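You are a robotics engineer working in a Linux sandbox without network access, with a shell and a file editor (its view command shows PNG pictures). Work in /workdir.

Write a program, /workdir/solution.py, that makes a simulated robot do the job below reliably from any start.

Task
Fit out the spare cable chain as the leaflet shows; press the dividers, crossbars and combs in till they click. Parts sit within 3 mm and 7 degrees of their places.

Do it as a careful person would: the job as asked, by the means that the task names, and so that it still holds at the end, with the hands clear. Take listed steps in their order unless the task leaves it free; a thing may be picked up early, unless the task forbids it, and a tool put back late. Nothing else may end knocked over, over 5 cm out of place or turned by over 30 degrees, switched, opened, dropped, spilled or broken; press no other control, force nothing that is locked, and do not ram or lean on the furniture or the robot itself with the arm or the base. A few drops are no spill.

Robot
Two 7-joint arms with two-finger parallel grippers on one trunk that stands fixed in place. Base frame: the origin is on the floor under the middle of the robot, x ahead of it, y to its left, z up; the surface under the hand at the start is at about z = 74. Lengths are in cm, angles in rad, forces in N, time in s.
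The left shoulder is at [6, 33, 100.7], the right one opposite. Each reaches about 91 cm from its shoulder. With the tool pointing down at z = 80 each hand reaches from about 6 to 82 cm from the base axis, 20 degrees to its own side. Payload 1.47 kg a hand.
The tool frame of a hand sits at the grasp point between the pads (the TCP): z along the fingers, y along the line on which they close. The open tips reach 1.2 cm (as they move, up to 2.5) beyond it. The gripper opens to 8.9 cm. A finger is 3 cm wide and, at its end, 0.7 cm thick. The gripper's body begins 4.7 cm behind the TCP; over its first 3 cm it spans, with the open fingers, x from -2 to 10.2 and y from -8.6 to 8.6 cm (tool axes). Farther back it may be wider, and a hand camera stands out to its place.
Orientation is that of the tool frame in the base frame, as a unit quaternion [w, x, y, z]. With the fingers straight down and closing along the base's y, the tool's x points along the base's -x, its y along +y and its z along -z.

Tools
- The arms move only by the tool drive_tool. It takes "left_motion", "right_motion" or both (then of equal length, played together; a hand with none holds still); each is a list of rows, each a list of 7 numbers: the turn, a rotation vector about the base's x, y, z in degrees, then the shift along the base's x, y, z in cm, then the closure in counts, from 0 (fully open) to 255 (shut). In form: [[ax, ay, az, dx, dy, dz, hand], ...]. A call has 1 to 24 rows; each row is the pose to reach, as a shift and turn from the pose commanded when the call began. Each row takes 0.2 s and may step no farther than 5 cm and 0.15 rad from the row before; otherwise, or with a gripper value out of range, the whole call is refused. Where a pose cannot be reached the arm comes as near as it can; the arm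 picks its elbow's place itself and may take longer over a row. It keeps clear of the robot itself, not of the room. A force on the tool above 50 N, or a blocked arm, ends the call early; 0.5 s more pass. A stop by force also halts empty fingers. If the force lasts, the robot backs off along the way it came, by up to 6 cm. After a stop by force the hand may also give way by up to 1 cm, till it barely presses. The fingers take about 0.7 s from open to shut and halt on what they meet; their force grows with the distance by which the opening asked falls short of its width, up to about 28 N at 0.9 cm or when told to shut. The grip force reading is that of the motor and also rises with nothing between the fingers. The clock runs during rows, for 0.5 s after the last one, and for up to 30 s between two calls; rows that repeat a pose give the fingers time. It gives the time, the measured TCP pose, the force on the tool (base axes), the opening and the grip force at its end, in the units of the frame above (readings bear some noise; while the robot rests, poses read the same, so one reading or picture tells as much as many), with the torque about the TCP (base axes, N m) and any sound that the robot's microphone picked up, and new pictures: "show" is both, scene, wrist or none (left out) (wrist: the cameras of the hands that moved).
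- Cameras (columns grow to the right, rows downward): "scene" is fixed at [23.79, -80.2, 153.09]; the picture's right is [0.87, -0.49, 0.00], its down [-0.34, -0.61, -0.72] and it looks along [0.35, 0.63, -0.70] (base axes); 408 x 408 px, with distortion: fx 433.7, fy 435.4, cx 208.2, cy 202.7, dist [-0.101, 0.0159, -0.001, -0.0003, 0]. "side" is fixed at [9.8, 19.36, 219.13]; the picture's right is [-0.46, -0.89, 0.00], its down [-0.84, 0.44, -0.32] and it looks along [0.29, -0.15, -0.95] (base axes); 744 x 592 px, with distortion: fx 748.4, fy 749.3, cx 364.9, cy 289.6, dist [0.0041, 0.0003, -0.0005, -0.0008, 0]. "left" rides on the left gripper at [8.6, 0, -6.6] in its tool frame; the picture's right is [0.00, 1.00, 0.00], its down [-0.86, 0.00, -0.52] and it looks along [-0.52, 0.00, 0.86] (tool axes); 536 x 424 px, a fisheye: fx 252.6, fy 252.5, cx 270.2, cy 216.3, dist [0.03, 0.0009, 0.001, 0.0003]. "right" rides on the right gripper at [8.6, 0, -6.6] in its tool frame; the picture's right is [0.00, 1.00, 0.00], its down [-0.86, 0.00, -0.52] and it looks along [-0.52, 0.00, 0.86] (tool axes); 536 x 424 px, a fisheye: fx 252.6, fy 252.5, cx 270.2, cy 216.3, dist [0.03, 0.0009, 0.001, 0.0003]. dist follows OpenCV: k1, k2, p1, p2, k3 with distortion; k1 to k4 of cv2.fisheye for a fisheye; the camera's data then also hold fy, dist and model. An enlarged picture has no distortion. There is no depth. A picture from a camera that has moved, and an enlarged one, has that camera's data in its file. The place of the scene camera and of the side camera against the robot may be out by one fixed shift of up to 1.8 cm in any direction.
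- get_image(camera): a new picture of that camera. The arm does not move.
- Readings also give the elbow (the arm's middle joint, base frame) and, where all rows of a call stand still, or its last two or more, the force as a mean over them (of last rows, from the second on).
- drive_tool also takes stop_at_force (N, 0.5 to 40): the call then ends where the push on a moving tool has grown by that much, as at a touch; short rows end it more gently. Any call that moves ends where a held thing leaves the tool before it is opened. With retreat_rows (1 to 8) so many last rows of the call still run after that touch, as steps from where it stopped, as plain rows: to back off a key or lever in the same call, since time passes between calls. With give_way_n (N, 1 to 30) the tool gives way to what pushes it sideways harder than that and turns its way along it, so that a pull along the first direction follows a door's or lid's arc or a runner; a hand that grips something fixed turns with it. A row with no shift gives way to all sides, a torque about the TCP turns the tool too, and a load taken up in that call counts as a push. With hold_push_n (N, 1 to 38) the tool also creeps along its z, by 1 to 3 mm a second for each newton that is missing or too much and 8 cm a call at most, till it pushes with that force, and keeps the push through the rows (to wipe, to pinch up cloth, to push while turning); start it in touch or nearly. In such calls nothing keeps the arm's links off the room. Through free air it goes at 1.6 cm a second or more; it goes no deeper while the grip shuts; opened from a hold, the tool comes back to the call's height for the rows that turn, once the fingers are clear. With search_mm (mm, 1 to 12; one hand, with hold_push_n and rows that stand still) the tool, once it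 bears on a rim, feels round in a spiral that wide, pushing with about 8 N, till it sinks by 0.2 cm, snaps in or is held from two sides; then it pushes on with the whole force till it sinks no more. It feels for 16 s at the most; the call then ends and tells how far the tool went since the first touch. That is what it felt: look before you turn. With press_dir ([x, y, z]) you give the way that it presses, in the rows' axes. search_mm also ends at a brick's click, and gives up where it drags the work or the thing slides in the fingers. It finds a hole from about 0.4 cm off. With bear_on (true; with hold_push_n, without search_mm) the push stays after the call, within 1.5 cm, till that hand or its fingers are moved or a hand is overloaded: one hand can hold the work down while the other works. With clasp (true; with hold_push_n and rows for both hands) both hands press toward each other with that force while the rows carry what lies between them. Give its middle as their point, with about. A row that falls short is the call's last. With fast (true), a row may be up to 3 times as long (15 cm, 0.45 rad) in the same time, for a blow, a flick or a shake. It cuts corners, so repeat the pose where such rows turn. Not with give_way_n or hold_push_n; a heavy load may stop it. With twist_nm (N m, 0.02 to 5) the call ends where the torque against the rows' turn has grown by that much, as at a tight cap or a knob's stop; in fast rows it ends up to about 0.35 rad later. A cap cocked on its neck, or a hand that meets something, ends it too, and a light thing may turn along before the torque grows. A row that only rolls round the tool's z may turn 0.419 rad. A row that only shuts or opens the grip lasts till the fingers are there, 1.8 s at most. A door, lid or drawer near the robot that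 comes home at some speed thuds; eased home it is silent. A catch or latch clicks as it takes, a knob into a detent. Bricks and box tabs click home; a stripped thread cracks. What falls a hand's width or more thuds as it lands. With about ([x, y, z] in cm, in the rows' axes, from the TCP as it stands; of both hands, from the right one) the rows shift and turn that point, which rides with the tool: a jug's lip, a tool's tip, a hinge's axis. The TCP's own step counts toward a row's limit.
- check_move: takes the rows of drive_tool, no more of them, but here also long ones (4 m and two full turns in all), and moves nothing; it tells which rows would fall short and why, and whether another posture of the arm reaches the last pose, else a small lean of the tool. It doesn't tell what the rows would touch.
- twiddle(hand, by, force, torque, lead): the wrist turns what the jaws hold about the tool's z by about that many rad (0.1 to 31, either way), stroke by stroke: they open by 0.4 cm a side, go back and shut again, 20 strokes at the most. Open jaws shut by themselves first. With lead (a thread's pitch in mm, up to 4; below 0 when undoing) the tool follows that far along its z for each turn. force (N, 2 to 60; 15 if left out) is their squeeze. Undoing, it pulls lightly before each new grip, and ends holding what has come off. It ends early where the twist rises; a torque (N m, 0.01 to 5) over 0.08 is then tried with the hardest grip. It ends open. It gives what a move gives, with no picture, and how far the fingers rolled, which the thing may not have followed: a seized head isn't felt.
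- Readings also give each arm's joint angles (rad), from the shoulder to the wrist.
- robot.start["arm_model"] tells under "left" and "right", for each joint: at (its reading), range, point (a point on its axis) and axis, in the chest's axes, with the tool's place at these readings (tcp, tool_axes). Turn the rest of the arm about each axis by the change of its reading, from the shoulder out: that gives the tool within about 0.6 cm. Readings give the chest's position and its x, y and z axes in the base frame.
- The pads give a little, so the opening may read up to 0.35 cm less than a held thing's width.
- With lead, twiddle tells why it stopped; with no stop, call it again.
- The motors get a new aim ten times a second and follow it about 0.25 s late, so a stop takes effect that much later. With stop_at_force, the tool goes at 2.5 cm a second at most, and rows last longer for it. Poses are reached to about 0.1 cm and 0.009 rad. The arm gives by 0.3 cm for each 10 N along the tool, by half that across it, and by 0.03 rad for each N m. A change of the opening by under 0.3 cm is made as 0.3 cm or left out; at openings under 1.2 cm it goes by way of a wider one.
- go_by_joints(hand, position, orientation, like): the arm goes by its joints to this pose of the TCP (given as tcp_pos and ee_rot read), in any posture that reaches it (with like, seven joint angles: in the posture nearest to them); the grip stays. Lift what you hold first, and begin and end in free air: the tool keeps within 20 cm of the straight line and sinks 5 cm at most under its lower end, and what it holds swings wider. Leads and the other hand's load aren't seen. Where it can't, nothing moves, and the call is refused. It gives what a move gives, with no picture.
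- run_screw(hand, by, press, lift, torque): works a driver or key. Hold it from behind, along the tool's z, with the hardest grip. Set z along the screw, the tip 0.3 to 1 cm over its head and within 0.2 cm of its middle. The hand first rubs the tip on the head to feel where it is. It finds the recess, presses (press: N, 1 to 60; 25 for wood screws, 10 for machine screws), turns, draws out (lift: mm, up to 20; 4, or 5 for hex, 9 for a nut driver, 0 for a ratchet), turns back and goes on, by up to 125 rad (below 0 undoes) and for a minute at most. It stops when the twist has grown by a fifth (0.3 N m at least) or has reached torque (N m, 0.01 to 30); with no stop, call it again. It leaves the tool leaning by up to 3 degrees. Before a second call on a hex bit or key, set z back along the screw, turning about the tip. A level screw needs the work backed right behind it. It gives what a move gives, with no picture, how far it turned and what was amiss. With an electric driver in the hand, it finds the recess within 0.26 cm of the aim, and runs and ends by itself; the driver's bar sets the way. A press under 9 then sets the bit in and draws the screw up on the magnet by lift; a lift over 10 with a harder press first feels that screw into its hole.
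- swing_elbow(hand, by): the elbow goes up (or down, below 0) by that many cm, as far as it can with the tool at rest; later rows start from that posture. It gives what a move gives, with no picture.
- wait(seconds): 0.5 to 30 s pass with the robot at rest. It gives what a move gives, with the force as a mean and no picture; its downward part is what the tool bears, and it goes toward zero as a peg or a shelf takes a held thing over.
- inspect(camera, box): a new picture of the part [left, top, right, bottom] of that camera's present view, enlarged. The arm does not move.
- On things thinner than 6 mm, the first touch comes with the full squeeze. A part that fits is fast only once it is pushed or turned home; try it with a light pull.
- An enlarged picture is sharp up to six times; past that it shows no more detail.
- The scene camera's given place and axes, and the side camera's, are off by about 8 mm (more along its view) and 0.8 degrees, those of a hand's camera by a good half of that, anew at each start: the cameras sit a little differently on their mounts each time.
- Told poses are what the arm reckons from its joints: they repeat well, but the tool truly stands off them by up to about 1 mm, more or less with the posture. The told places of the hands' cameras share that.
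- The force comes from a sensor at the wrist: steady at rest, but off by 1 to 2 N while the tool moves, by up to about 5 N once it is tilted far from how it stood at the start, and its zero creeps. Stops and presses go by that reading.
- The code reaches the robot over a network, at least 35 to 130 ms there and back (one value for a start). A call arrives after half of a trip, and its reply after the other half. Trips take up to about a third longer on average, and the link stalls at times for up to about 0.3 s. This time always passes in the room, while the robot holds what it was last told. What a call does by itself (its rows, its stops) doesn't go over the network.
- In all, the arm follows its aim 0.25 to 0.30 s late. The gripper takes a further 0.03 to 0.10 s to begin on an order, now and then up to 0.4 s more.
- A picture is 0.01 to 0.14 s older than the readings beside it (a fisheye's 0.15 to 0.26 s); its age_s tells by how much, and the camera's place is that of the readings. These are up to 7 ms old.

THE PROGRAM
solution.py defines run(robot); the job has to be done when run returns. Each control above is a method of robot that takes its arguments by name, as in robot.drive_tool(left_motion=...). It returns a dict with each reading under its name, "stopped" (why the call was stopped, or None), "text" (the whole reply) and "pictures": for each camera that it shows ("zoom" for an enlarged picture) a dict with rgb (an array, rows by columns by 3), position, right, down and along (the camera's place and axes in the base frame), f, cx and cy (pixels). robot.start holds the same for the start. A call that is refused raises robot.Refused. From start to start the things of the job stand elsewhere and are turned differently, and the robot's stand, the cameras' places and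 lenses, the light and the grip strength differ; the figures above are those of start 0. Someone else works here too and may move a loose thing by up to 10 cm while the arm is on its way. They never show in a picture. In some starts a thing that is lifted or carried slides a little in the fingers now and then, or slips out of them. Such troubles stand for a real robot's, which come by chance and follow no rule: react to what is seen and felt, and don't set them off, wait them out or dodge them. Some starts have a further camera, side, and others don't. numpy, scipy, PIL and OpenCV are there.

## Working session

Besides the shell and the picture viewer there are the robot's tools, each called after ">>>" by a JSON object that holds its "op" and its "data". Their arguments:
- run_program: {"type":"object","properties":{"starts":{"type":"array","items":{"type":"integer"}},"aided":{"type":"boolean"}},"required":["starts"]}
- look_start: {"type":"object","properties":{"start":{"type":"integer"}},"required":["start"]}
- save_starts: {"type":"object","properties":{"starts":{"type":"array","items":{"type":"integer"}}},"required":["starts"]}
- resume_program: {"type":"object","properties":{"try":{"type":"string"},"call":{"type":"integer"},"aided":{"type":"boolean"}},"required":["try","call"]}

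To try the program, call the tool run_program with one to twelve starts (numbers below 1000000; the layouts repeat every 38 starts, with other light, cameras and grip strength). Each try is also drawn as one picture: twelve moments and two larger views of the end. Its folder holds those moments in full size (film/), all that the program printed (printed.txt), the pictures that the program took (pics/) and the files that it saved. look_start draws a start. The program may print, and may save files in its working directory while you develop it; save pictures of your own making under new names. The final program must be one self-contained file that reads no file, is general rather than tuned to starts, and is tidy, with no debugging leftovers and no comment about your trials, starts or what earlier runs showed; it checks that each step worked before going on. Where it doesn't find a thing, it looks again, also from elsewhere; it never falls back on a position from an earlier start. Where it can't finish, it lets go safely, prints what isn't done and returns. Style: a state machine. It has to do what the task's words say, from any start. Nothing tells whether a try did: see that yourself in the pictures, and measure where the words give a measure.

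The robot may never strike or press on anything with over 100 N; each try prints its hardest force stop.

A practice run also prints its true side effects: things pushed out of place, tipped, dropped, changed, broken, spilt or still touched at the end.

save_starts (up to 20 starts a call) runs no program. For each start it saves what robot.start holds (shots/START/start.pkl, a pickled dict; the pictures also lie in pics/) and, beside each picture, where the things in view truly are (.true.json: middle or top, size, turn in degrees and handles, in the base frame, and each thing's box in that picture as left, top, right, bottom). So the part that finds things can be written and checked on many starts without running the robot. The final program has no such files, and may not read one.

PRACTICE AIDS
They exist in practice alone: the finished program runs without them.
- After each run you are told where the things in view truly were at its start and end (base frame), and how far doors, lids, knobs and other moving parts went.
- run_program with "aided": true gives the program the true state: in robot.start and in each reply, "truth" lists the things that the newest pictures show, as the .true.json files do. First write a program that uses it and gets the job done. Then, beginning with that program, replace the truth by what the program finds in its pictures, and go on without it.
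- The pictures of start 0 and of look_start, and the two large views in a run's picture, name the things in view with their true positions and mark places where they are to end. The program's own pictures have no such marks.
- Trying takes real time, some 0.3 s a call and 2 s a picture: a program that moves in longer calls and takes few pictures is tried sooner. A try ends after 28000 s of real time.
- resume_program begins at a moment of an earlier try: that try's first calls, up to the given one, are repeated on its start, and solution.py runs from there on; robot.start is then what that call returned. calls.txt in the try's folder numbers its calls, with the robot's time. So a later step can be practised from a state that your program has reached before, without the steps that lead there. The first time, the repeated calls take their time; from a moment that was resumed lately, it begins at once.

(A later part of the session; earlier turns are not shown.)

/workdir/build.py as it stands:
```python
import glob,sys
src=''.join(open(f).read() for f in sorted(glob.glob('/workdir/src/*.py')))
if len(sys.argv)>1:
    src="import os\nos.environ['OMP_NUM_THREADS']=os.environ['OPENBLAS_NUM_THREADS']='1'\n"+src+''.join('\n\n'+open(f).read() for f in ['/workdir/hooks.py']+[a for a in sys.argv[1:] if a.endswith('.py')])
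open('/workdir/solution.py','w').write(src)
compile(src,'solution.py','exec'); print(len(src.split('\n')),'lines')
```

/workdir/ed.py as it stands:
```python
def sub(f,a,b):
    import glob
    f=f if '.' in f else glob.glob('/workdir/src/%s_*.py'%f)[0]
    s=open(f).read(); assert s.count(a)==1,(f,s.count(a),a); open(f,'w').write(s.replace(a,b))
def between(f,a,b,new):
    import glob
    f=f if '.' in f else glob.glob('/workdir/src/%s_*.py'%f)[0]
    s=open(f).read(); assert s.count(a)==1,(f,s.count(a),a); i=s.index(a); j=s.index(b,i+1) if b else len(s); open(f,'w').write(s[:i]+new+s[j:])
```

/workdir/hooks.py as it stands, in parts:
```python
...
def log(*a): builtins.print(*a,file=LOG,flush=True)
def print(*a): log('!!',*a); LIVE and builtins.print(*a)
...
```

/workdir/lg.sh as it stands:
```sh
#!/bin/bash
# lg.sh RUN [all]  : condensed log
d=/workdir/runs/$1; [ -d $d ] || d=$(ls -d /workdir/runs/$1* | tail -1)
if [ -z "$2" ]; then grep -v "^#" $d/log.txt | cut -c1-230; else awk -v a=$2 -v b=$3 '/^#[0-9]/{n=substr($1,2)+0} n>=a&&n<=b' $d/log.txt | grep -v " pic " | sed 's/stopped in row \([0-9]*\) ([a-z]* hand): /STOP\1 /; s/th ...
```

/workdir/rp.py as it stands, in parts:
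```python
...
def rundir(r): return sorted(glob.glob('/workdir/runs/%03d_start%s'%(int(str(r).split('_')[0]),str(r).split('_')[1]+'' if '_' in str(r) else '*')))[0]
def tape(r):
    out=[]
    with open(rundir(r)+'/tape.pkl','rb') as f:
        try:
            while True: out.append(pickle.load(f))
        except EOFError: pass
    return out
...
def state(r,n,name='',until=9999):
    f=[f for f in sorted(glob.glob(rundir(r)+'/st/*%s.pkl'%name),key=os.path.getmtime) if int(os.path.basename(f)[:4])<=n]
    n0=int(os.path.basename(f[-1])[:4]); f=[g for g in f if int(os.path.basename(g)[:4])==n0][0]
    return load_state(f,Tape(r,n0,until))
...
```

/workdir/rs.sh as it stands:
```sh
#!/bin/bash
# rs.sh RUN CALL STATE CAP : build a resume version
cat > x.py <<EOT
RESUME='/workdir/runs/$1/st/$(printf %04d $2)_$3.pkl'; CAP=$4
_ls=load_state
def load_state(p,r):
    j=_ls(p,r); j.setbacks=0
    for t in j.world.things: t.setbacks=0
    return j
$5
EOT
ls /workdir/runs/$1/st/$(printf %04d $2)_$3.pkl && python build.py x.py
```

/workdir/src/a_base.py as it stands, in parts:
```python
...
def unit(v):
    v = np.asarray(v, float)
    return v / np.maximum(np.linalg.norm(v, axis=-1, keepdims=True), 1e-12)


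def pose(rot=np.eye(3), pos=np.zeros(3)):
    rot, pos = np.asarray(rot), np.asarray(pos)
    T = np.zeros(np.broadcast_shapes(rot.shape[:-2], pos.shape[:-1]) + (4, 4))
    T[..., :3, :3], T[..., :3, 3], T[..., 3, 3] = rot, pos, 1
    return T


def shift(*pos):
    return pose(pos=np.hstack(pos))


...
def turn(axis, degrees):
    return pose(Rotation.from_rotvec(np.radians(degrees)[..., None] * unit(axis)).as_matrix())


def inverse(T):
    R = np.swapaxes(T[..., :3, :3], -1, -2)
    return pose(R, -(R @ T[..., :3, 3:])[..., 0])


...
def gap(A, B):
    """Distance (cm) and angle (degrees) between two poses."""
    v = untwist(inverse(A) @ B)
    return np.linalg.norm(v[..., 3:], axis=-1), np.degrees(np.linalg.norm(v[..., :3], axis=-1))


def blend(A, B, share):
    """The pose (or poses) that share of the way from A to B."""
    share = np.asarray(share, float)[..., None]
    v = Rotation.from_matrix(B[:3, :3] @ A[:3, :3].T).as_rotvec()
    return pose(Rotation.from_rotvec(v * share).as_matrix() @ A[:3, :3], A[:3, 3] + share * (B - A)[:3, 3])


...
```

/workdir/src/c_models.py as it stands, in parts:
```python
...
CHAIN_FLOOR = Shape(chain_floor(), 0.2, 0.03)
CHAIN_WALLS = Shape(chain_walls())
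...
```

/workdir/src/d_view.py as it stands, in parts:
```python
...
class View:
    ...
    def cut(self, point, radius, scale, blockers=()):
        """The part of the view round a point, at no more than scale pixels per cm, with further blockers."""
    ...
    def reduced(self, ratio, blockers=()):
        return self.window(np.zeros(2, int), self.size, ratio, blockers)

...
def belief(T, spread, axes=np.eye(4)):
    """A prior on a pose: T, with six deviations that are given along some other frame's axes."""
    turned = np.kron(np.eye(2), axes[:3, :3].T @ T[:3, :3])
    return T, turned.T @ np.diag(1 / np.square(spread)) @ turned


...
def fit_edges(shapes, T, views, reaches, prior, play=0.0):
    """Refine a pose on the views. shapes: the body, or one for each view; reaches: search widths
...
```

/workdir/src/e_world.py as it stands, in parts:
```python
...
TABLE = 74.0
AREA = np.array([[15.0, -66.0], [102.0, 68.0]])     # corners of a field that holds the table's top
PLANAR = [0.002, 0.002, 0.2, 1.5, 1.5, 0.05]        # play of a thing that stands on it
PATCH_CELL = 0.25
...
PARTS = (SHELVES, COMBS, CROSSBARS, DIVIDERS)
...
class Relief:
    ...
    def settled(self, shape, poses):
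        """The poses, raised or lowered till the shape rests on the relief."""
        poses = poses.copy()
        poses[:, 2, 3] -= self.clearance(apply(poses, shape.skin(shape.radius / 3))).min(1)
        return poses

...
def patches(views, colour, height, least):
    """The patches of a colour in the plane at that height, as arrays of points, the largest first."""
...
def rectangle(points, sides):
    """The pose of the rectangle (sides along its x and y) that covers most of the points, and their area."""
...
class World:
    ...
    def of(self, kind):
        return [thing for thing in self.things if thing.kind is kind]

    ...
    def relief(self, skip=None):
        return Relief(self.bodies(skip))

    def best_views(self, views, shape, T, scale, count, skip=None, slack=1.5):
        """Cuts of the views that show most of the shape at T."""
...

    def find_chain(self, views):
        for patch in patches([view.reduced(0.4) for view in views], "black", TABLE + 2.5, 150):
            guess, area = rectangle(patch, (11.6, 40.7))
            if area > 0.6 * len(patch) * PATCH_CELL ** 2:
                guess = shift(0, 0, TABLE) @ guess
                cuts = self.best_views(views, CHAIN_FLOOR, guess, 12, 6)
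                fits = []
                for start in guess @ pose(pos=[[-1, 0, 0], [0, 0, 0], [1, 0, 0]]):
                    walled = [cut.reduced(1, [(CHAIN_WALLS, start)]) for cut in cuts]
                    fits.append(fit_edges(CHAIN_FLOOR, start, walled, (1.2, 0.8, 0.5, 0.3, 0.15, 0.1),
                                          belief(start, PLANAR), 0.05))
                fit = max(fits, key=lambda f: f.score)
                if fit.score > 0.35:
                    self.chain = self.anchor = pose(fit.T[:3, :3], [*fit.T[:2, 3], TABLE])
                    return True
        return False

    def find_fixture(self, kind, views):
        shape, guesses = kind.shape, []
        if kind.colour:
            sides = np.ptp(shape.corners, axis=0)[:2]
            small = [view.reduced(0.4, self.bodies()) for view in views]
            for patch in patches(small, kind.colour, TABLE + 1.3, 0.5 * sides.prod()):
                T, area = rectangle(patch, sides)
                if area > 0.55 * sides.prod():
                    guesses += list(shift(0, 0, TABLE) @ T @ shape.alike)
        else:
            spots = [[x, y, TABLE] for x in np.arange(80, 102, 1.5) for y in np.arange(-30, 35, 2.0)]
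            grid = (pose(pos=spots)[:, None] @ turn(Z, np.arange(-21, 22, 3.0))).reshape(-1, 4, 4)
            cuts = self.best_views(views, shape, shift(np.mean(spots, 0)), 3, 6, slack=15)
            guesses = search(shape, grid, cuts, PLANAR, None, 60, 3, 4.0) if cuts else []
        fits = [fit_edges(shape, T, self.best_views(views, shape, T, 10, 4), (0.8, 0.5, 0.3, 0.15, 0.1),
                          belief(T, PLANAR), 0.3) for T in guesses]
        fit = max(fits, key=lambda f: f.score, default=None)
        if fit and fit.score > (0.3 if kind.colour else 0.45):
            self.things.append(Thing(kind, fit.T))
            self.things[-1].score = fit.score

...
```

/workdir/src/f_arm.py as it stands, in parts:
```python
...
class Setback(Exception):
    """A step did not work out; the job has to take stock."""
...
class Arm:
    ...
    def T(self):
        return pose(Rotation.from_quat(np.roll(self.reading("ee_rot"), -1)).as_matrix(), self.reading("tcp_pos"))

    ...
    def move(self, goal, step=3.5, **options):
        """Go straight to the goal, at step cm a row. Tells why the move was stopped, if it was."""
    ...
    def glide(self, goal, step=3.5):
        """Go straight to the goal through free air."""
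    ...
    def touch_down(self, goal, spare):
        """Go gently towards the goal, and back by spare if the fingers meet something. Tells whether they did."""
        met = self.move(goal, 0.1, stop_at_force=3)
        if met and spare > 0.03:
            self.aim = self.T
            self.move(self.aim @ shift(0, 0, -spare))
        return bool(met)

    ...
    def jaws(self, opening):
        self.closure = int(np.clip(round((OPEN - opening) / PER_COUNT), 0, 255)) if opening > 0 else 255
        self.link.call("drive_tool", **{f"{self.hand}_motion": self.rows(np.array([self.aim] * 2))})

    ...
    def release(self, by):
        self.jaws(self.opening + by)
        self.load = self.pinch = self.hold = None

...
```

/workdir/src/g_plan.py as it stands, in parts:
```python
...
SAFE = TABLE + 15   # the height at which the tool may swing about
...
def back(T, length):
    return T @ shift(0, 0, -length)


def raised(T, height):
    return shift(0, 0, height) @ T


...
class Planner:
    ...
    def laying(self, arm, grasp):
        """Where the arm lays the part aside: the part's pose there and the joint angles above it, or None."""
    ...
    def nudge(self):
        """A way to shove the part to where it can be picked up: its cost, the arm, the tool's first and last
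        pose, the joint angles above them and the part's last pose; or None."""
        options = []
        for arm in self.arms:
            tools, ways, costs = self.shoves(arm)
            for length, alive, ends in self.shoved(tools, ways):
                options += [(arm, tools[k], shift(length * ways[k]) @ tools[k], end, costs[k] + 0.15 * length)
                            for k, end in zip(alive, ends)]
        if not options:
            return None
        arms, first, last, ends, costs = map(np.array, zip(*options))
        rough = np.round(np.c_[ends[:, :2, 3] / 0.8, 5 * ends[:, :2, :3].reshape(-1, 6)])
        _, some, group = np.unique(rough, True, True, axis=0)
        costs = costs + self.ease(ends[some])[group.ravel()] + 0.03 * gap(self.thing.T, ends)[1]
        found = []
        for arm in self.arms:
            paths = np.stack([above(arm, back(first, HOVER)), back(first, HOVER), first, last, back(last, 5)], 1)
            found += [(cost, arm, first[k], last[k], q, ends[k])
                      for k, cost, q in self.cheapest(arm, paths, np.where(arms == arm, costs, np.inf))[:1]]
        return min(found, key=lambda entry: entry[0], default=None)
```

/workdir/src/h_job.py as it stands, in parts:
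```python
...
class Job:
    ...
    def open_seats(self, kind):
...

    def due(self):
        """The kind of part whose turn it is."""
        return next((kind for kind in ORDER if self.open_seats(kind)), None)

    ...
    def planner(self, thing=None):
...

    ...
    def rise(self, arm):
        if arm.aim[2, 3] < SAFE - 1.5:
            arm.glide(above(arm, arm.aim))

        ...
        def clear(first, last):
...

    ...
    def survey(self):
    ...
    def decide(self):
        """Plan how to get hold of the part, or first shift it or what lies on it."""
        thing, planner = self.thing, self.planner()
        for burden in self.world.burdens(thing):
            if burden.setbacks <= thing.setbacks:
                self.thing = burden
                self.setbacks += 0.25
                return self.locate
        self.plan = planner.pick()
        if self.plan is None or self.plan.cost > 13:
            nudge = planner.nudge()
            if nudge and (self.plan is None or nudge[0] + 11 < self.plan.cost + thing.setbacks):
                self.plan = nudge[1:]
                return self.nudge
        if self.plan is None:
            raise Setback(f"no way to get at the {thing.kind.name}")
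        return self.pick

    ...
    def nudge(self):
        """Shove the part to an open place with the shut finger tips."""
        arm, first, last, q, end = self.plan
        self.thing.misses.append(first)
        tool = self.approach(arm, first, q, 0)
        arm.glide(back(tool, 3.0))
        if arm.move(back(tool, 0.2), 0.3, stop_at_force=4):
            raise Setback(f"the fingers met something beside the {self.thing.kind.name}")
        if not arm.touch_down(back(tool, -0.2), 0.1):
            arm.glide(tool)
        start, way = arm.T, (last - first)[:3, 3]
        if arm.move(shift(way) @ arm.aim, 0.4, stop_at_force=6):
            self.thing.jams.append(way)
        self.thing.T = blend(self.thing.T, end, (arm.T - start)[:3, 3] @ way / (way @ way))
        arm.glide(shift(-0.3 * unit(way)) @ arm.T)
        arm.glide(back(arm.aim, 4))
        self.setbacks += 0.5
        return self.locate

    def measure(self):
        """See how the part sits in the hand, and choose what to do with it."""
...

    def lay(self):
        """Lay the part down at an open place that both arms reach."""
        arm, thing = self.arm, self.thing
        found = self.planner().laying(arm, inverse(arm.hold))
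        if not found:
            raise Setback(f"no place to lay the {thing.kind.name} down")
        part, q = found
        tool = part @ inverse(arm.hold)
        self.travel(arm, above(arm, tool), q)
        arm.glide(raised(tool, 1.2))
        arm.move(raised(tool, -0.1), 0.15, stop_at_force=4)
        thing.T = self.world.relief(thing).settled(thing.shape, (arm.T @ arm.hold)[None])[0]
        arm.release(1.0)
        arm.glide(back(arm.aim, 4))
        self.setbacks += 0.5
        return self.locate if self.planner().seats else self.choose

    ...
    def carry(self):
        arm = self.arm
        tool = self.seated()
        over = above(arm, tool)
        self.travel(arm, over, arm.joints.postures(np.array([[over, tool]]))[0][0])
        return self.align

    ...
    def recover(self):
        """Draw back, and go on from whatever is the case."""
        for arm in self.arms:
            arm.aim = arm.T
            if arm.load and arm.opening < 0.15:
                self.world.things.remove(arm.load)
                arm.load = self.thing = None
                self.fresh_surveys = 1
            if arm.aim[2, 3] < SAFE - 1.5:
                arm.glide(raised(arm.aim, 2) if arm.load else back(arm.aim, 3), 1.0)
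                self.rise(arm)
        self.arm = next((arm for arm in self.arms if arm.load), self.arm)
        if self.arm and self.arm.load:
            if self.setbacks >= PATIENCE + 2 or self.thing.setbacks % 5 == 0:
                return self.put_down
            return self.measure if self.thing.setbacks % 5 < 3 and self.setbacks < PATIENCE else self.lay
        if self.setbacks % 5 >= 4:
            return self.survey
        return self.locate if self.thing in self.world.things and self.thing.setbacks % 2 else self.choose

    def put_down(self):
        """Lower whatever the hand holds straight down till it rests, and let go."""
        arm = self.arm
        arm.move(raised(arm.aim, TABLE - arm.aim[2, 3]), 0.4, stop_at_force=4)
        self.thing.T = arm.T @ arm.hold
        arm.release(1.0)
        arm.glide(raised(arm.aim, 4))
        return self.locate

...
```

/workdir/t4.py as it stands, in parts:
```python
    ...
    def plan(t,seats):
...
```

```bash
cd /workdir && python - <<'E'
from ed import *
between('e','    def find_chain(self','    def find_fixture(','''    def find_chain(self, views):
        fits = []
        for patch in patches([view.reduced(0.4) for view in views], "black", TABLE + 2.5, 150):
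            guess, area = rectangle(patch, (11.6, 40.7))
            if area > 0.6 * len(patch) * PATCH_CELL ** 2 and guess[0, 3] > AREA[0, 0] + 15:
                guess = shift(0, 0, TABLE) @ guess
                cuts = self.best_views(views, CHAIN_FLOOR, guess, 12, 6)
                for start in guess @ pose(pos=[[-1, 0, 0], [0, 0, 0], [1, 0, 0]]):
                    walled = [cut.reduced(1, [(CHAIN_WALLS, start)]) for cut in cuts]
                    fits.append(fit_edges(CHAIN_FLOOR, start, walled, (1.2, 0.8, 0.5, 0.3, 0.15, 0.1),
                                          belief(start, PLANAR), 0.05))
        fit = max(fits, key=lambda f: f.score, default=None)
        if fit and fit.score > 0.35:
            self.chain = self.anchor = pose(fit.T[:3, :3], [*fit.T[:2, 3], TABLE])
        return self.chain is not None

''')
E
python build.py dev
cat > t18.py <<'E'
# survey regression: compare with the state saved after the first survey
exec(open('rp.py').read())
import io
runs=[os.path.basename(d).replace('start','') for d in sorted(glob.glob('runs/02[5689]_*')) if os.path.exists(d+'/tape.pkl')]
for r in runs[int(sys.argv[1])::2]:
    LOG=io.StringIO()
    f=sorted(glob.glob(rundir(r)+'/st/*_survey.pkl'))
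    if not f: continue
    n=int(os.path.basename(f[0])[:4]); job=state(r,n,'survey'); t0=time.process_time(); job.survey(); FITS.clear(); dt=time.process_time()-t0
    old=state(r,NCALL[0]+1,'choose').world; W=job.world
    err=[min([gap(t.T,u.T)[0] for u in W.of(t.kind)]+[99]) for t in old.things]
    builtins.print(r,len(old.things),len(W.things),'chain %.2f'%gap(old.chain,W.chain)[0],'max %.2f'%max(err),'least score %.2f'%min(t.score for t in W.things if t.kind in PARTS),'%.0fs'%dt,flush=True)
E
(python t18.py 0 > /tmp/a0 & python t18.py 1 > /tmp/a1; wait); cat /tmp/a0 /tmp/a1 | sort
```

```text
2496 lines
025_0 16 16 chain 0.00 max 0.18 least score 0.61 30s
025_20 16 16 chain 0.00 max 0.21 least score 0.67 20s
025_24 16 16 chain 0.00 max 0.24 least score 0.65 19s
025_34 16 16 chain 0.00 max 0.22 least score 0.76 8s
025_36 16 16 chain 0.00 max 0.10 least score 0.77 6s
025_4 16 16 chain 0.00 max 0.22 least score 0.73 5s
026_1 16 16 chain 0.00 max 0.16 least score 0.70 8s
026_15 16 16 chain 0.00 max 0.01 least score 0.72 7s
026_18 16 16 chain 0.00 max 0.06 least score 0.71 8s
026_21 16 16 chain 0.00 max 0.06 least score 0.76 7s
026_22 16 16 chain 0.00 max 0.28 least score 0.68 11s
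026_25 16 16 chain 0.00 max 0.11 least score 0.80 6s
026_29 16 16 chain 0.00 max 0.19 least score 0.75 7s
026_31 16 16 chain 0.00 max 0.17 least score 0.71 6s
026_33 16 16 chain 0.00 max 0.03 least score 0.77 9s
026_5 16 16 chain 0.00 max 0.14 least score 0.77 6s
026_8 16 16 chain 0.00 max 0.13 least score 0.78 6s
026_9 16 16 chain 0.00 max 0.09 least score 0.64 12s
028_11 16 16 chain 0.00 max 0.04 least score 0.75 5s
028_14 16 16 chain 0.00 max 0.10 least score 0.73 5s
028_16 16 16 chain 0.00 max 0.17 least score 0.72 6s
028_17 16 16 chain 0.00 max 0.06 least score 0.72 7s
028_23 16 16 chain 0.00 max 0.25 least score 0.65 17s
028_26 16 16 chain 0.00 max 0.18 least score 0.65 18s
028_27 16 16 chain 0.00 max 0.08 least score 0.59 12s
028_28 16 16 chain 0.00 max 0.31 least score 0.63 14s
028_3 16 16 chain 0.00 max 0.01 least score 0.63 11s
028_30 16 16 chain 0.00 max 0.01 least score 0.73 8s
028_32 16 16 chain 0.00 max 0.02 least score 0.71 6s
028_6 16 16 chain 0.00 max 0.26 least score 0.77 10s
029_44 16 16 chain 0.00 max 0.27 least score 0.61 16s
029_49 16 16 chain 0.00 max 0.09 least score 0.65 14s
029_51 16 16 chain 0.00 max 0.12 least score 0.64 10s
029_64 16 16 chain 0.00 max 0.00 least score 0.75 7s
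029_68 16 16 chain 0.00 max 0.01 least score 0.75 6s
029_72 16 16 chain 0.00 max 0.13 least score 0.74 8s
```

```bash
cd /workdir && python - <<'E'
from ed import *
sub('h','''        if self.plan is None or self.plan.cost > 13:
            nudge = planner.nudge()
            if nudge and (self.plan is None or nudge[0] + 11 < self.plan.cost + thing.setbacks):
''','''        if self.plan is None or self.plan.cost > 10:
            nudge = planner.nudge()
            if nudge and (self.plan is None or nudge[0] + 7 < self.plan.cost + thing.setbacks):
''')
between('h','''        if not arm.touch_down(back(tool, -0.2), 0.1):''','''        self.setbacks += 0.5
        return self.locate

    def measure''','''        arm.touch_down(back(tool, -0.2), 0.04)
        start, way = arm.T, (last - first)[:3, 3]
        length = np.linalg.norm(way)
        arm.move(shift(way + 0.3 * unit(way)) @ arm.aim, 0.4 if length > 3 else 0.2, stop_at_force=6)
        share = (arm.T - start)[:3, 3] @ way / length ** 2
        if share < 0.7:
            self.thing.jams.append(way)
        self.thing.T = blend(self.thing.T, end, share)
        arm.move(shift(-0.3 * unit(way)) @ back(arm.T, 0.1))
        arm.glide(back(arm.aim, 4))
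''')
between('h','''        for arm in self.arms:
            arm.aim = arm.T
            if arm.load and''','''            if arm.aim[2, 3] < SAFE - 1.5:
                arm.glide(raised(arm.aim, 2)''','''        lost = False
        for arm in self.arms:
            arm.aim = arm.T
            if arm.load:
                arm.jaws(0)
                lost = arm.opening < 0.15
                if lost:
                    self.leave(arm)
''')
sub('h','''        if self.setbacks % 5 >= 4:
            return self.survey
        return self.locate if self.thing in self.world.things and self.thing.setbacks % 2 else self.choose
''','''        if self.setbacks % 5 >= 4 and not lost:
            return self.survey
        return self.locate if self.thing in self.world.things and (lost or self.thing.setbacks % 2) else self.choose
''')
sub('h','''        thing.T = self.world.relief(thing).settled(thing.shape, (arm.T @ arm.hold)[None])[0]
        arm.release(1.0)
        arm.glide(back(arm.aim, 4))
''','''        self.leave(arm)
        arm.glide(back(arm.aim, 4))
''')
sub('h','''        self.thing.T = arm.T @ arm.hold
        arm.release(1.0)
        arm.glide(raised(arm.aim, 4))
''','''        self.leave(arm)
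        arm.glide(raised(arm.aim, 4))
''')
sub('h','''    def lay(self):
''','''    def leave(self, arm):
        """Open the jaws, and take the part to lie on whatever is under them."""
        thing = arm.load
        thing.T = self.world.relief(thing).settled(thing.shape, (arm.T @ arm.hold)[None])[0]
        arm.release(1.0)

    def lay(self):
''')
sub('h','''        arm, thing = self.arm, self.thing
        found = self.planner().laying(arm, inverse(arm.hold))
        if not found:
            raise Setback(f"no place to lay the {thing.kind.name} down")''','''        arm = self.arm
        found = self.planner().laying(arm, inverse(arm.hold))
        if not found:
            raise Setback(f"no place to lay the {self.thing.kind.name} down")''')
E
ls runs/029_start51/st | tail -30 | tr '\n' ' '; ./rs.sh 029_start51 399 decide 560 "STOP=lambda j,n: n=='carry'"
```

```text
0675_locate.pkl 0675_recover.pkl 0682_decide.pkl 0682_recover.pkl 0682_survey.pkl 0732_choose.pkl 0732_locate.pkl 0739_decide.pkl 0739_locate.pkl 0739_recover.pkl 0746_choose.pkl 0746_decide.pkl 0746_locate.pkl 0746_recover.pkl 0753_decide.pkl 0753_locate.pkl 0753_recover.pkl 0760_choose.pkl 0760_decide.pkl 0760_locate.pkl 0760_recover.pkl 0767_decide.pkl 0767_recover.pkl 0767_survey.pkl 0817_choose.pkl 0817_locate.pkl 0824_choose.pkl 0824_decide.pkl 0824_finish.pkl 0824_recover.pkl /workdir/runs/029_start51/st/0399_decide.pkl
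2513 lines
```

>>> {"op": "resume_program", "data": {"try": "029_start51", "call": 399, "aided": true}}

```text
start 51: the program ran to its end; ended at 642 s after 79 calls; force stops 0; side effects: chain divider2 is still touched; picture: runs/034_start51/film.png
truly, at the start (base frame, cm): chain shelf middle [69.3, -28.0, 76.1], turned -95.0 degrees; chain shelf middle [68.7, -34.6, 76.1], turned -95.0 degrees; chain divider middle [44.0, 4.2, 74.4], turned -150.0 degrees; chain divider middle [30.6, -17.1, 74.4], turned -103.0 degrees; chain divider middle [77.3, -5.5, 74.4], turned -3.0 degrees; chain divider middle [59.9, -48.2, 74.4], turned 62.0 degrees; chain crossbar middle [34.1, 25.8, 74.7], turned 72.0 degrees; chain crossbar middle [45.8, 31.1, 74.7], turned 179.0 degrees; chain crossbar middle [58.1, 41.7, 74.7], turned 57.0 degrees; chain crossbar middle [77.7, 25.0, 74.7], turned 96.0 degrees; chain crossbar middle [62.4, 25.7, 74.7], turned -83.0 degrees; tie comb middle [72.9, 15.6, 74.6], turned -87.0 degrees; tie comb middle [70.6, -16.9, 74.6], turned 67.0 degrees; divider holder middle [62.2, -30.7, 74.9], turned -95.0 degrees; comb holder middle [71.0, 0.0, 74.8], turned -90.0 degrees
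truly, at the end (base frame, cm): chain shelf middle [69.3, -28.0, 76.1], turned -95.0 degrees; chain shelf middle [68.7, -34.6, 76.1], turned -95.0 degrees; chain divider middle [58.3, -6.2, 76.8], turned -90.0 degrees; chain divider middle [58.3, 6.2, 76.8], turned 90.0 degrees; chain divider middle [52.0, 0.0, 92.1], turned 0.0 degrees; chain divider middle [54.7, 6.2, 76.8], turned -90.0 degrees; chain crossbar middle [34.1, 25.8, 74.7], turned 72.0 degrees; chain crossbar middle [45.8, 31.1, 74.7], turned 179.0 degrees; chain crossbar middle [58.1, 41.7, 74.7], turned 57.0 degrees; chain crossbar middle [77.7, 25.0, 74.7], turned 96.0 degrees; chain crossbar middle [62.4, 25.7, 74.7], turned -83.0 degrees; tie comb middle [72.9, 15.6, 74.6], turned -87.0 degrees; tie comb middle [70.6, -16.9, 74.6], turned 67.0 degrees; comb holder middle [71.0, 0.0, 74.8], turned -90.0 degrees; divider holder middle [62.2, -30.7, 74.9], turned -95.0 degrees; cable chain leaflet middle [91.1, -0.8, 87.3], turned -88.0 degrees
Not done: 1 x divider
Not done: 2 x shelf
Not done: 5 x crossbar
Not done: 2 x comb
```

```bash
cd /workdir && ./lg.sh 034 399 480 | grep -v "refit"
```

```text
#400 524 go_by r 0  [36.02, -39.92, 99.99] F [-0.1, -0.2, 0.1] w 0.0 20.6 
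#401 526 go_by l 0  [53.91, -11.23, 88.92] F [0.5, 0.3, -0.2] w 0.0 20.5 
#402 528 drive l 2  [54.0, -11.2, 88.98] F [0.3, 0.4, 0.1] w 0.0 20.7 
#403 528 drive l 1  [54.01, -11.16, 86.85] F [0.2, 0.1, 0.4] w 0.0 21.4 
#404 529 drive l 1  [54.0, -11.16, 86.62] F [0.2, 0.3, 0.2] w 0.0 21.0 
    verify 0.87 n263 d[ 0.05 -0.06  0.07] r[0.5 0.9 0.2] truth-d [0.04 0.01 0.09] tilt 79 (0.1s)
#407 532 drive l 2  [54.23, -11.71, 80.83] F [0.5, 0.0, 0.5] w 0.0 20.5 
#408 534 drive l 10 {sf: 4} [54.15, -11.94, 77.97] F [0.3, 0.2, 0.0] w 0.0 21.2 
#409 536 drive l 4 {sf: 3} [54.19, -11.94, 77.67] F [0.9, -0.2, 1.4] w 0.0 20.7 
#410 539 drive l 10 {sf: 6} [54.14, -10.19, 77.6] F [0.4, 1.0, 2.0] w 0.0 21.0 STOP10 force
#411 540 drive l 1  [54.11, -10.54, 77.69] F [0.6, 0.2, -0.1] w 0.0 21.0 
#412 541 drive l 2  [54.17, -10.31, 81.64] F [0.4, 0.2, 0.1] w 0.0 20.9 
== locate divider call 412 cpu 2 setbacks 0.5
#413 542 drive l 3  [54.21, -10.35, 88.97] F [0.4, 0.4, 0.0] w 0.0 20.9 
#414 545 go_by l 0  [36.09, 39.93, 99.98] F [-0.2, 0.3, 0.0] w 0.0 21.2 
#415 547 go_by r 0  [45.77, -8.67, 92.64] F [-0.4, 0.5, -0.5] w 0.0 21.0 
#416 548 drive r 1  [45.71, -8.9, 92.78] F [-0.5, 0.2, -0.4] w 0.0 20.8 
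#419 551 drive r 3  [51.98, -15.21, 92.77] F [-0.4, 0.1, 0.1] w 0.0 20.6 
    relocate True 0.78 d[0.39 0.08 0.08] r[ 8.5  0.7 -2.7] at [53.46 -7.34 75.49] tilt 71 truth-d [ 0.14 -0.06  0.11] tilt 68 (1.1s)
== decide divider call 421 cpu 4 setbacks 0.5
    pick right lay pinch3 cost 16.6 gap 0.5 tilt 24 bite 0.16 (0.2s)
    nudge ('cost 31.1', 'right', array([-1.8, -1.8]), 'tilt 3', 'moves', array([-0.6, -1.4]), 'turn 6') (1.6s)
== pick divider call 421 cpu 6 setbacks 0.5
#422 557 go_by r 0  [56.18, -10.93, 88.99] F [-0.6, 0.5, -0.1] w 0.0 21.3 
#423 558 drive r 2  [56.21, -10.97, 88.99] F [-0.3, 0.4, -0.7] w 4.88 0.0 
#424 559 drive r 1  [56.17, -10.91, 86.04] F [-0.3, 0.4, -0.2] w 4.88 0.1 
    verify 0.85 n266 d[-0.01  0.08  0.06] r[ 1.5 -0.1  1.1] truth-d [ 0.15 -0.14  0.05] tilt 68 (0.0s)
#427 562 drive r 2  [54.67, -9.06, 80.66] F [-0.1, 0.3, 0.4] w 4.88 0.1 
#428 566 drive r 11 {sf: 5} [53.8, -8.1, 77.96] F [-1.9, 1.3, 2.7] w 4.84 0.0 
#429 567 drive r 3 {sf: 3} [53.79, -8.1, 77.96] F [-1.0, 0.4, 0.7] w 4.88 0.0 STOP3 force
#430 569 drive r 2  [53.96, -8.17, 77.93] F [-0.1, 0.4, 0.1] w 4.39 28.1 
#431 571 drive r 9 {sf: 12} [53.9, -8.18, 81.87] F [-0.5, 0.4, -0.3] w 4.39 27.7 
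#432 572 drive r 3  [53.95, -8.16, 89.01] F [-0.4, 0.3, -0.6] w 4.39 27.5 
== measure divider call 432 cpu 6 setbacks 0.5
    see 0.73 n244 d[-0.12 -0.06 -0.04] r[ 0.8  1.7 -1.7] hold [ 0.21 -0.01  2.51] truth-d [ 0.02 -0.12  0.05] tilt 66 (0.1s)
== lay divider call 434 cpu 6 setbacks 0.5
#435 576 go_by r 0  [40.0, 0.6, 88.96] F [-0.4, 0.6, -0.4] w 4.39 27.3 
#436 577 drive r 4  [39.98, 0.64, 78.39] F [-0.5, 0.1, 0.6] w 4.39 27.9 
#437 580 drive r 9 {sf: 4} [39.96, 0.6, 77.04] F [-0.3, 0.2, 0.5] w 4.39 27.6 
#438 581 drive r 2  [39.94, 0.59, 77.04] F [-0.1, 0.3, -0.2] w 5.4 0.1 
#439 582 drive r 2  [40.05, 1.83, 80.91] F [-0.3, -0.1, -0.5] w 5.4 0.1 
== locate divider call 439 cpu 6 setbacks 1.0
#440 583 drive r 3  [40.06, 1.82, 89.05] F [-0.4, -0.4, -0.7] w 5.4 0.1 
#441 585 go_by r 0  [32.66, -1.39, 91.8] F [-0.2, 0.0, 0.0] w 5.4 0.0 
#442 586 drive r 1  [32.64, -1.41, 91.77] F [-0.7, -0.3, -0.2] w 5.4 0.1 
#445 589 drive r 3  [39.03, -7.78, 91.88] F [-0.9, 0.2, -0.6] w 5.4 0.2 
    relocate True 0.75 d[-0.02  0.01 -0.01] r[-0.1  0.1 -1.8] at [39.98 -0.   74.46] tilt 97 truth-d [ 0.12  0.   -0.06] tilt 97 (0.5s)
== decide divider call 447 cpu 7 setbacks 1.0
    pick left pass pinch0 cost 4.1 gap 1.3 tilt 1 bite 0.93 (6.3s)
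== pick divider call 447 cpu 13 setbacks 1.0
#448 600 go_by r 0  [36.04, -40.02, 99.95] F [-0.7, 0.0, -0.5] w 5.4 0.0 
#449 601 go_by l 0  [42.13, -1.44, 88.97] F [0.7, -0.1, -0.1] w 0.0 20.9 
#450 603 drive l 2  [42.16, -1.39, 88.98] F [0.2, 0.0, -0.3] w 3.89 0.1 
#451 604 drive l 1  [42.09, -1.3, 85.7] F [0.6, 0.2, -0.1] w 3.89 0.0 
    verify 0.77 n264 d[ 0.13 -0.07 -0.  ] r[-0.2 -0.1 -0.1] truth-d [-0.01  0.08 -0.06] tilt 97 (0.0s)
#454 607 drive l 2  [42.14, -1.33, 79.64] F [0.2, 0.4, 0.0] w 3.89 0.1 
#455 610 drive l 11 {sf: 5} [42.06, -1.33, 76.65] F [0.4, 0.1, 0.0] w 3.89 0.1 
#456 612 drive l 2  [42.06, -1.33, 76.66] F [0.3, 0.5, -0.2] w 2.59 28.6 
#457 614 drive l 9 {sf: 12} [42.15, -1.31, 80.7] F [0.3, -0.1, -0.3] w 2.59 27.7 
#458 615 drive l 3  [42.13, -1.35, 88.95] F [0.4, 0.1, -0.2] w 2.59 28.0 
== measure divider call 458 cpu 13 setbacks 1.0
    see 0.73 n211 d[-0.04  0.04 -0.01] r[-0.2  0.  -0.1] hold [-2.33  0.01  2.2 ] truth-d [-0.02  0.03  0.05] tilt 97 (0.1s)
== hand_over divider call 460 cpu 14 setbacks 1.0
#461 620 go_by l 0  [51.87, 3.18, 91.67] F [1.6, 3.0, 1.5] w 2.59 28.3 
    see 0.71 n210 d[-0.02  0.04 -0.01] r[ 0.3 -0.  -0.1] hold [-2.31  0.01  2.21] truth-d [0.01 0.02 0.01] tilt 52 (0.1s)
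#464 623 drive r 2  [36.02, -39.97, 100.0] F [-0.3, 0.1, -0.5] w 1.4 0.1 
#465 626 go_by r 0  [54.11, -15.16, 97.76] F [-0.6, 0.4, 0.0] w 1.4 0.0 
#466 627 drive r 3  [53.69, -5.67, 96.46] F [-0.5, 0.0, -0.7] w 1.4 0.1 
#467 628 drive r 1  [53.61, -5.55, 96.61] F [-0.4, 0.1, -0.2] w 1.4 0.0 
#470 630 drive r 1  [53.14, -4.02, 95.4] F [-0.4, 0.1, -0.1] w 1.4 0.1 
#471 633 drive r 11 {sf: 5} [52.48, -1.72, 93.57] F [-0.4, -0.1, -0.3] w 1.4 0.1 
#472 634 drive r 2  [52.49, -1.78, 93.52] F [-0.9, -0.5, -0.1] w 0.4 26.2 
#473 636 drive l 2  [51.87, 3.2, 91.72] F [1.8, 3.1, 1.6] w 3.64 0.1 
#474 637 drive l 2  [53.2, 7.73, 95.35] F [2.1, 2.7, 1.4] w 3.64 0.1 
#475 638 drive l 3  [53.19, 15.78, 95.4] F [1.6, 2.9, 1.4] w 3.64 0.2 
#476 641 go_by l 0  [36.02, 40.02, 100.03] F [0.6, 0.2, 0.1] w 3.64 0.1 
== measure divider call 476 cpu 14 setbacks 1.0
    see 0.63 n72 d[0.01 0.   0.  ] r[ 0. -0.  0.] hold [0.01 0.   2.38] truth-d [ 0.01 -0.01  0.05] tilt 52 (0.1s)
== carry divider call 478 cpu 14 setbacks 1.0
STOPPED
!! Not done: 1 x divider
!! Not done: 2 x shelf
!! Not done: 5 x crossbar
!! Not done: 2 x comb
END cpu 14 calls 478 pics 12 clicks 3
```

```bash
cd /workdir && ./rs.sh 029_start72 81 decide 400 "STOP=lambda j,n: n=='carry'"
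```

```text
/workdir/runs/029_start72/st/0081_decide.pkl
2513 lines
```

>>> {"op": "resume_program", "data": {"try": "029_start72", "call": 81, "aided": true}}

```text
start 72: the program ran to its end; ended at 188 s after 77 calls; force stops 0; side effects: chain divider3 is still touched; picture: runs/035_start72/film.png
truly, at the start (base frame, cm): chain shelf middle [77.4, -12.0, 76.1], turned -89.0 degrees; chain shelf middle [77.5, -18.6, 76.1], turned -89.0 degrees; chain divider middle [70.5, 13.3, 74.6], turned -158.0 degrees; chain divider middle [62.1, -33.3, 74.4], turned -171.0 degrees; chain divider middle [50.5, -28.2, 74.4], turned 39.0 degrees; chain divider middle [58.5, 3.9, 75.5], turned -10.0 degrees; chain crossbar middle [42.4, 40.8, 74.7], turned -72.0 degrees; chain crossbar middle [55.3, 47.9, 74.7], turned -46.0 degrees; chain crossbar middle [46.8, 59.4, 74.7], turned -102.0 degrees; chain crossbar middle [43.0, 23.0, 74.7], turned -99.0 degrees; chain crossbar middle [71.1, 57.9, 74.7], turned 136.0 degrees; tie comb middle [89.1, 43.9, 74.6], turned 91.0 degrees; tie comb middle [46.7, 12.2, 74.6], turned 25.0 degrees
truly, at the end (base frame, cm): chain shelf middle [77.4, -12.0, 76.1], turned -89.0 degrees; chain shelf middle [77.5, -18.6, 76.1], turned -89.0 degrees; chain divider middle [70.5, 13.3, 74.6], turned -158.0 degrees; chain divider middle [62.1, -33.3, 74.4], turned -171.0 degrees; chain divider middle [50.5, -28.2, 74.4], turned 39.0 degrees; chain divider middle [52.0, 0.0, 92.0], turned -179.0 degrees; chain crossbar middle [42.4, 40.8, 74.7], turned -72.0 degrees; chain crossbar middle [55.3, 47.9, 74.7], turned -46.0 degrees; chain crossbar middle [46.8, 59.4, 74.7], turned -102.0 degrees; chain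 crossbar middle [43.0, 23.0, 74.7], turned -99.0 degrees; chain crossbar middle [71.1, 57.9, 74.7], turned 136.0 degrees; tie comb middle [89.1, 43.9, 74.6], turned 91.0 degrees; tie comb middle [46.7, 12.2, 74.6], turned 25.0 degrees; divider holder middle [70.6, -15.4, 74.9], turned -89.0 degrees; comb holder middle [76.0, 15.0, 74.8], turned -90.0 degrees; cable chain leaflet middle [94.4, 14.3, 87.3], turned -92.0 degrees
Not done: 4 x divider
Not done: 2 x shelf
Not done: 5 x crossbar
Not done: 2 x comb
```

```bash
cd /workdir && ./lg.sh 035 | grep -v "refit"
```

```text
== decide divider call 81 cpu 0 setbacks 0
    pick None (0.6s)
    nudge ('cost 9.8', 'left', array([ 0.3, -1.2]), 'tilt 10', 'moves', array([ 0. , -0.2]), 'turn 12') (1.6s)
== nudge divider call 81 cpu 3 setbacks 0
    verify 0.87 n271 d[ 0.01 -0.01  0.06] r[-0.1  0.4 -0. ] truth-d [ 0.11 -0.1   0.15] tilt 74 (0.1s)
== locate divider call 93 cpu 3 setbacks 0.5
    relocate True 0.73 d[-0.03  0.09 -0.06] r[-0.9 -0.2  9.4] at [58.38  3.91 75.48] tilt 73 truth-d [ 0.12 -0.11  0.02] tilt 72 (0.9s)
== decide divider call 101 cpu 4 setbacks 0.5
    pick left lay pinch3 cost 15.2 gap 0.5 tilt 17 bite 0.24 (0.4s)
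    nudge ('cost 12.3', 'left', array([ 0.3, -1. ]), 'tilt 1', 'moves', array([ 0.1, -0.5]), 'turn 7') (1.5s)
== pick divider call 101 cpu 6 setbacks 0.5
    verify 0.87 n265 d[-0.   -0.06 -0.06] r[-0.7  0.5 -0.2] truth-d [ 0.12 -0.06  0.08] tilt 72 (0.0s)
== measure divider call 112 cpu 6 setbacks 0.5
    see 0.83 n235 d[0.   0.08 0.01] r[-0.1  0.   0.3] hold [-1.34  0.01  2.34] truth-d [ 0.12 -0.02  0.15] tilt 71 (0.1s)
== lay divider call 114 cpu 6 setbacks 0.5
== locate divider call 119 cpu 6 setbacks 1.0
    relocate True 0.79 d[ 0.1  -0.14 -0.01] r[-0.1 -0.   0.1] at [40.05 -0.14 74.46] tilt 97 truth-d [ 0.05 -0.06 -0.06] tilt 97 (0.2s)
== decide divider call 128 cpu 7 setbacks 1.0
    pick right pass pinch0 cost 4.1 gap 1.3 tilt 1 bite 0.93 (7.9s)
== pick divider call 128 cpu 15 setbacks 1.0
    verify 0.86 n264 d[-0.01 -0.05 -0.06] r[0.2 0.3 0.2] truth-d [ 0.06 -0.01 -0.  ] tilt 97 (0.0s)
== measure divider call 139 cpu 15 setbacks 1.0
    see 0.75 n211 d[-0.01 -0.17 -0.01] r[-0.4  0.1 -0. ] hold [-2.39  0.01  2.16] truth-d [-0.05 -0.02  0.05] tilt 97 (0.1s)
== hand_over divider call 141 cpu 15 setbacks 1.0
    see 0.76 n212 d[-0.01 -0.16 -0.  ] r[-0.4  0.   0. ] hold [-2.38  0.02  2.16] truth-d [ 0.   -0.03 -0.01] tilt 52 (0.1s)
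== measure divider call 156 cpu 16 setbacks 1.0
    see 0.70 n76 d[-0.    0.01 -0.01] r[0.  0.2 0. ] hold [-0.    0.01  2.36] truth-d [ 0.03 -0.07  0.06] tilt 52 (0.1s)
== carry divider call 158 cpu 16 setbacks 1.0
STOPPED
!! Not done: 4 x divider
!! Not done: 2 x shelf
!! Not done: 5 x crossbar
!! Not done: 2 x comb
END cpu 16 calls 158 pics 12 clicks 0
```

```bash
cd /workdir && tail -25 runs/029_start68/solution.py; cat build.py; ./lg.sh 029_start68 | grep -v "refit\|verify" | sed -n '/let go/,$p' | head -120
```

```text
        if hasattr(Job,n): _state(n)
def run(robot):
    hook_states()
    job=load_state(RESUME,robot) if RESUME else Job(robot); JOB[:]=[job]
    try: job.run()
    except Exception: log(traceback.format_exc()); raise
    finally: log('END cpu %.0f calls %d pics %d clicks %d'%(time.process_time(),NCALL[0],NPIC[0],job.link.clicks))


# practice only: let parts go at chosen moments, to practise finding and picking them up again
XR=np.random.default_rng(int(time.time()*1000)%100000); XN={}
XPLAN={('shelf',0):['measure','carry','align'],('shelf',1):['align','insert','insert']}
def _inject(name):
    f=getattr(Job,name)
    def g(self):
        k=self.thing.kind; n=k.count-len(self.open_seats(k)); key=(k.name,n)
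        if key in XPLAN and k is self.due():
            if key not in XN: XN[key]=XR.choice(XPLAN[key])
            if XN[key]==name:
                XN[key]=None; log('!! XDROP',key,name); self.arm.jaws(self.arm.opening+1.5); self.arm.glide(raised(self.arm.aim,3)); self.arm.jaws(0)
                raise Setback('let go for practice')
        return f(self)
    g.__name__=name; setattr(Job,name,g)
for _n in ('measure','carry','align','insert','hand_over'): _inject(_n)
STOP=lambda job,name: name=='choose' and job.due() is CROSSBARS
import glob,sys
src=''.join(open(f).read() for f in sorted(glob.glob('/workdir/src/*.py')))
if len(sys.argv)>1:
    src="import os\nos.environ['OMP_NUM_THREADS']=os.environ['OPENBLAS_NUM_THREADS']='1'\n"+src+''.join('\n\n'+open(f).read() for f in ['/workdir/hooks.py']+[a for a in sys.argv[1:] if a.endswith('.py')])
open('/workdir/solution.py','w').write(src)
compile(src,'solution.py','exec'); print(len(src.split('\n')),'lines')
!! measure: let go for practice
== recover shelf call 395 cpu 41 setbacks 1
== choose  call 395 cpu 41 setbacks 1
== survey  call 395 cpu 41 setbacks 1
    update ('[56.48  5.01 73.99] r[ 0.1  0.  -0.1]', 16, 'leafl [90.1  0.1 74. ] 0.78 | divid [ 60.2 -27.4  74. ] 0.73 | comb  [71.2  5.  74. ] 0.66 | shelf [ 66.8 -24.1  76.1] 0.86 | comb [40.  24.3 74.6] 0.85 | comb [ 38.1 -24.1
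== choose  call 445 cpu 43 setbacks 1
== locate shelf call 445 cpu 43 setbacks 1
    relocate True 0.86 d[ 0.   -0.03 -0.02] r[-0.  0.  0.] at [ 66.83 -30.77  76.1 ] tilt 0 truth-d [-0.03 -0.03 -0.  ] tilt 0 (0.1s)
== decide shelf call 452 cpu 43 setbacks 1
    pick right pass pinch0 cost 4.1 gap 1.3 tilt 0 bite 1.13 (1.3s)
== pick shelf call 452 cpu 45 setbacks 1
== measure shelf call 462 cpu 45 setbacks 1
    see 0.90 n119 d[-0.03 -0.02 -0.01] r[-0.   0.  -0.1] hold [ 0.02 -0.    1.43] truth-d [ 0.03 -0.03  0.08] tilt 1 (0.1s)
== hand_over shelf call 464 cpu 45 setbacks 1
    see 0.89 n119 d[-0.03 -0.02 -0.02] r[-0.1  0.  -0.1] hold [ 0.02 -0.    1.43] truth-d [ 0.   -0.02  0.03] tilt 91 (0.1s)
== measure shelf call 479 cpu 45 setbacks 1
    see 0.91 n174 d[-0.   -0.   -0.02] r[-0.  -1.1  0. ] hold [-0.   -0.    0.83] truth-d [0.08 0.02 0.03] tilt 91 (0.1s)
== carry shelf call 481 cpu 46 setbacks 1
== align shelf call 483 cpu 46 setbacks 1
    see 0.85 n178 d[-0.    0.   -0.02] r[-0.  -0.6  0. ] hold [-0.    0.    0.83] truth-d [ 0.08 -0.05  0.09] tilt 179 (0.1s)
== insert shelf call 490 cpu 46 setbacks 1
== let_go shelf call 492 cpu 46 setbacks 1
== check shelf call 494 cpu 46 setbacks 1
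== choose shelf call 497 cpu 46 setbacks 0
== locate shelf call 497 cpu 46 setbacks 0
    relocate True 0.86 d[-0.08 -0.06 -0.02] r[ 0.  -0.  -0.1] at [ 66.74 -24.19  76.09] tilt 0 truth-d [ 0.06 -0.01  0.01] tilt 0 (0.1s)
== decide shelf call 506 cpu 46 setbacks 0
    pick right pass pinch0 cost 4.1 gap 1.3 tilt 0 bite 1.13 (1.5s)
== pick shelf call 506 cpu 48 setbacks 0
== measure shelf call 517 cpu 48 setbacks 0
    see 0.80 n117 d[-0.02  0.09 -0.01] r[-0.4 -0.  -0.1] hold [-0.01 -0.01  1.48] truth-d [ 0.03 -0.02  0.04] tilt 3 (0.1s)
== hand_over shelf call 519 cpu 48 setbacks 0
    see 0.84 n117 d[-0.03  0.09 -0.01] r[-0.4 -0.  -0.1] hold [-0.01 -0.    1.47] truth-d [ 0.01 -0.11  0.02] tilt 88 (0.1s)
== measure shelf call 534 cpu 49 setbacks 0
    see 0.89 n178 d[-0.22  0.02  0.13] r[ 0.2  1.9 -0. ] hold [-0.22  0.02  0.97] truth-d [0.09 0.13 0.1 ] tilt 88 (0.1s)
== carry shelf call 536 cpu 49 setbacks 0
== align shelf call 537 cpu 49 setbacks 0
!! XDROP ('shelf', 1) align
!! align: let go for practice
== recover shelf call 540 cpu 49 setbacks 1
== choose  call 540 cpu 49 setbacks 1
== survey  call 540 cpu 49 setbacks 1
    update ('[56.53  4.98 73.97] r[-0.  0.  0.]', 16, 'leafl [90.1  0.1 74. ] 0.78 | divid [ 60.2 -27.4  74. ] 0.73 | comb  [71.2  5.  74. ] 0.66 | comb [40.  24.3 74.6] 0.85 | comb [ 38.1 -24.1  74.6] 0.84 | cross [65.1 40.7 74.7
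== choose  call 589 cpu 51 setbacks 1
== locate shelf call 589 cpu 51 setbacks 1
    relocate True 0.86 d[-0.01 -0.   -0.15] r[ 0.8 -0.3 -0.1] at [56.5  -1.18 77.33] tilt 1 truth-d [ 0.1  -0.02  0.07] tilt 180 (0.3s)
== decide shelf call 596 cpu 51 setbacks 1
    pick right set pinch1 cost 3.3 gap 0.5 tilt 1 bite 1.48 (0.5s)
== pick shelf call 596 cpu 52 setbacks 1
== measure shelf call 606 cpu 52 setbacks 1
    see 0.72 n166 d[-0.   -0.03 -0.  ] r[-0.  -0.2  0.2] hold [-0.03 -0.01  0.86] truth-d [0.03 0.01 0.06] tilt 179 (0.1s)
== carry shelf call 608 cpu 52 setbacks 1
== align shelf call 609 cpu 52 setbacks 1
    see 0.70 n164 d[-0.   -0.03 -0.01] r[-0.   0.   0.2] hold [-0.03 -0.01  0.85] truth-d [ 0.04 -0.01  0.07] tilt 179 (0.1s)
== insert shelf call 616 cpu 52 setbacks 1
== let_go shelf call 618 cpu 52 setbacks 1
== check shelf call 620 cpu 52 setbacks 1
== choose shelf call 624 cpu 52 setbacks 0
STOPPED
!! Not done: 5 x crossbar
!! Not done: 2 x comb
END cpu 52 calls 624 pics 159 clicks 4
```

```bash
cd /workdir && cat > inj.py <<'E'
# practice only: let parts go at chosen moments, to practise finding and picking them up again
XR=np.random.default_rng(int(time.time()*1000)%100000); XN={}; CAP=2600
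XPLAN={('divider',int(XR.integers(1,4))):['align','insert'],('shelf',int(XR.integers(0,2))):['align','insert'],('crossbar',int(XR.integers(0,5))):['align','insert'],('comb',int(XR.integers(0,2))):['align','insert']}
def _inject(name):
    f=getattr(Job,name)
    def g(self):
        k=self.thing.kind; n=k.count-len(self.open_seats(k)); key=(k.name,n)
        if key in XPLAN and k is self.due():
            if key not in XN: XN[key]=XR.choice(XPLAN[key])
            if XN[key]==name:
                XN[key]=None; log('!! XDROP',key,name); a=self.arm
                a.glide(raised(a.aim,2.5 if name=='insert' else 0))
                T=shift(*XR.uniform(-2,2,1),*XR.uniform(-3,3,1),0)@a.aim@turn(Z,XR.uniform(-20,20))
                a.move(T); a.jaws(a.opening+2.5); a.move(raised(a.aim,2)); a.jaws(0)
                raise Setback('let go for practice')
        return f(self)
    g.__name__=name; setattr(Job,name,g)
for _n in ('measure','carry','align','insert','hand_over'): _inject(_n)
E
python build.py inj.py
```

```text
2524 lines
```

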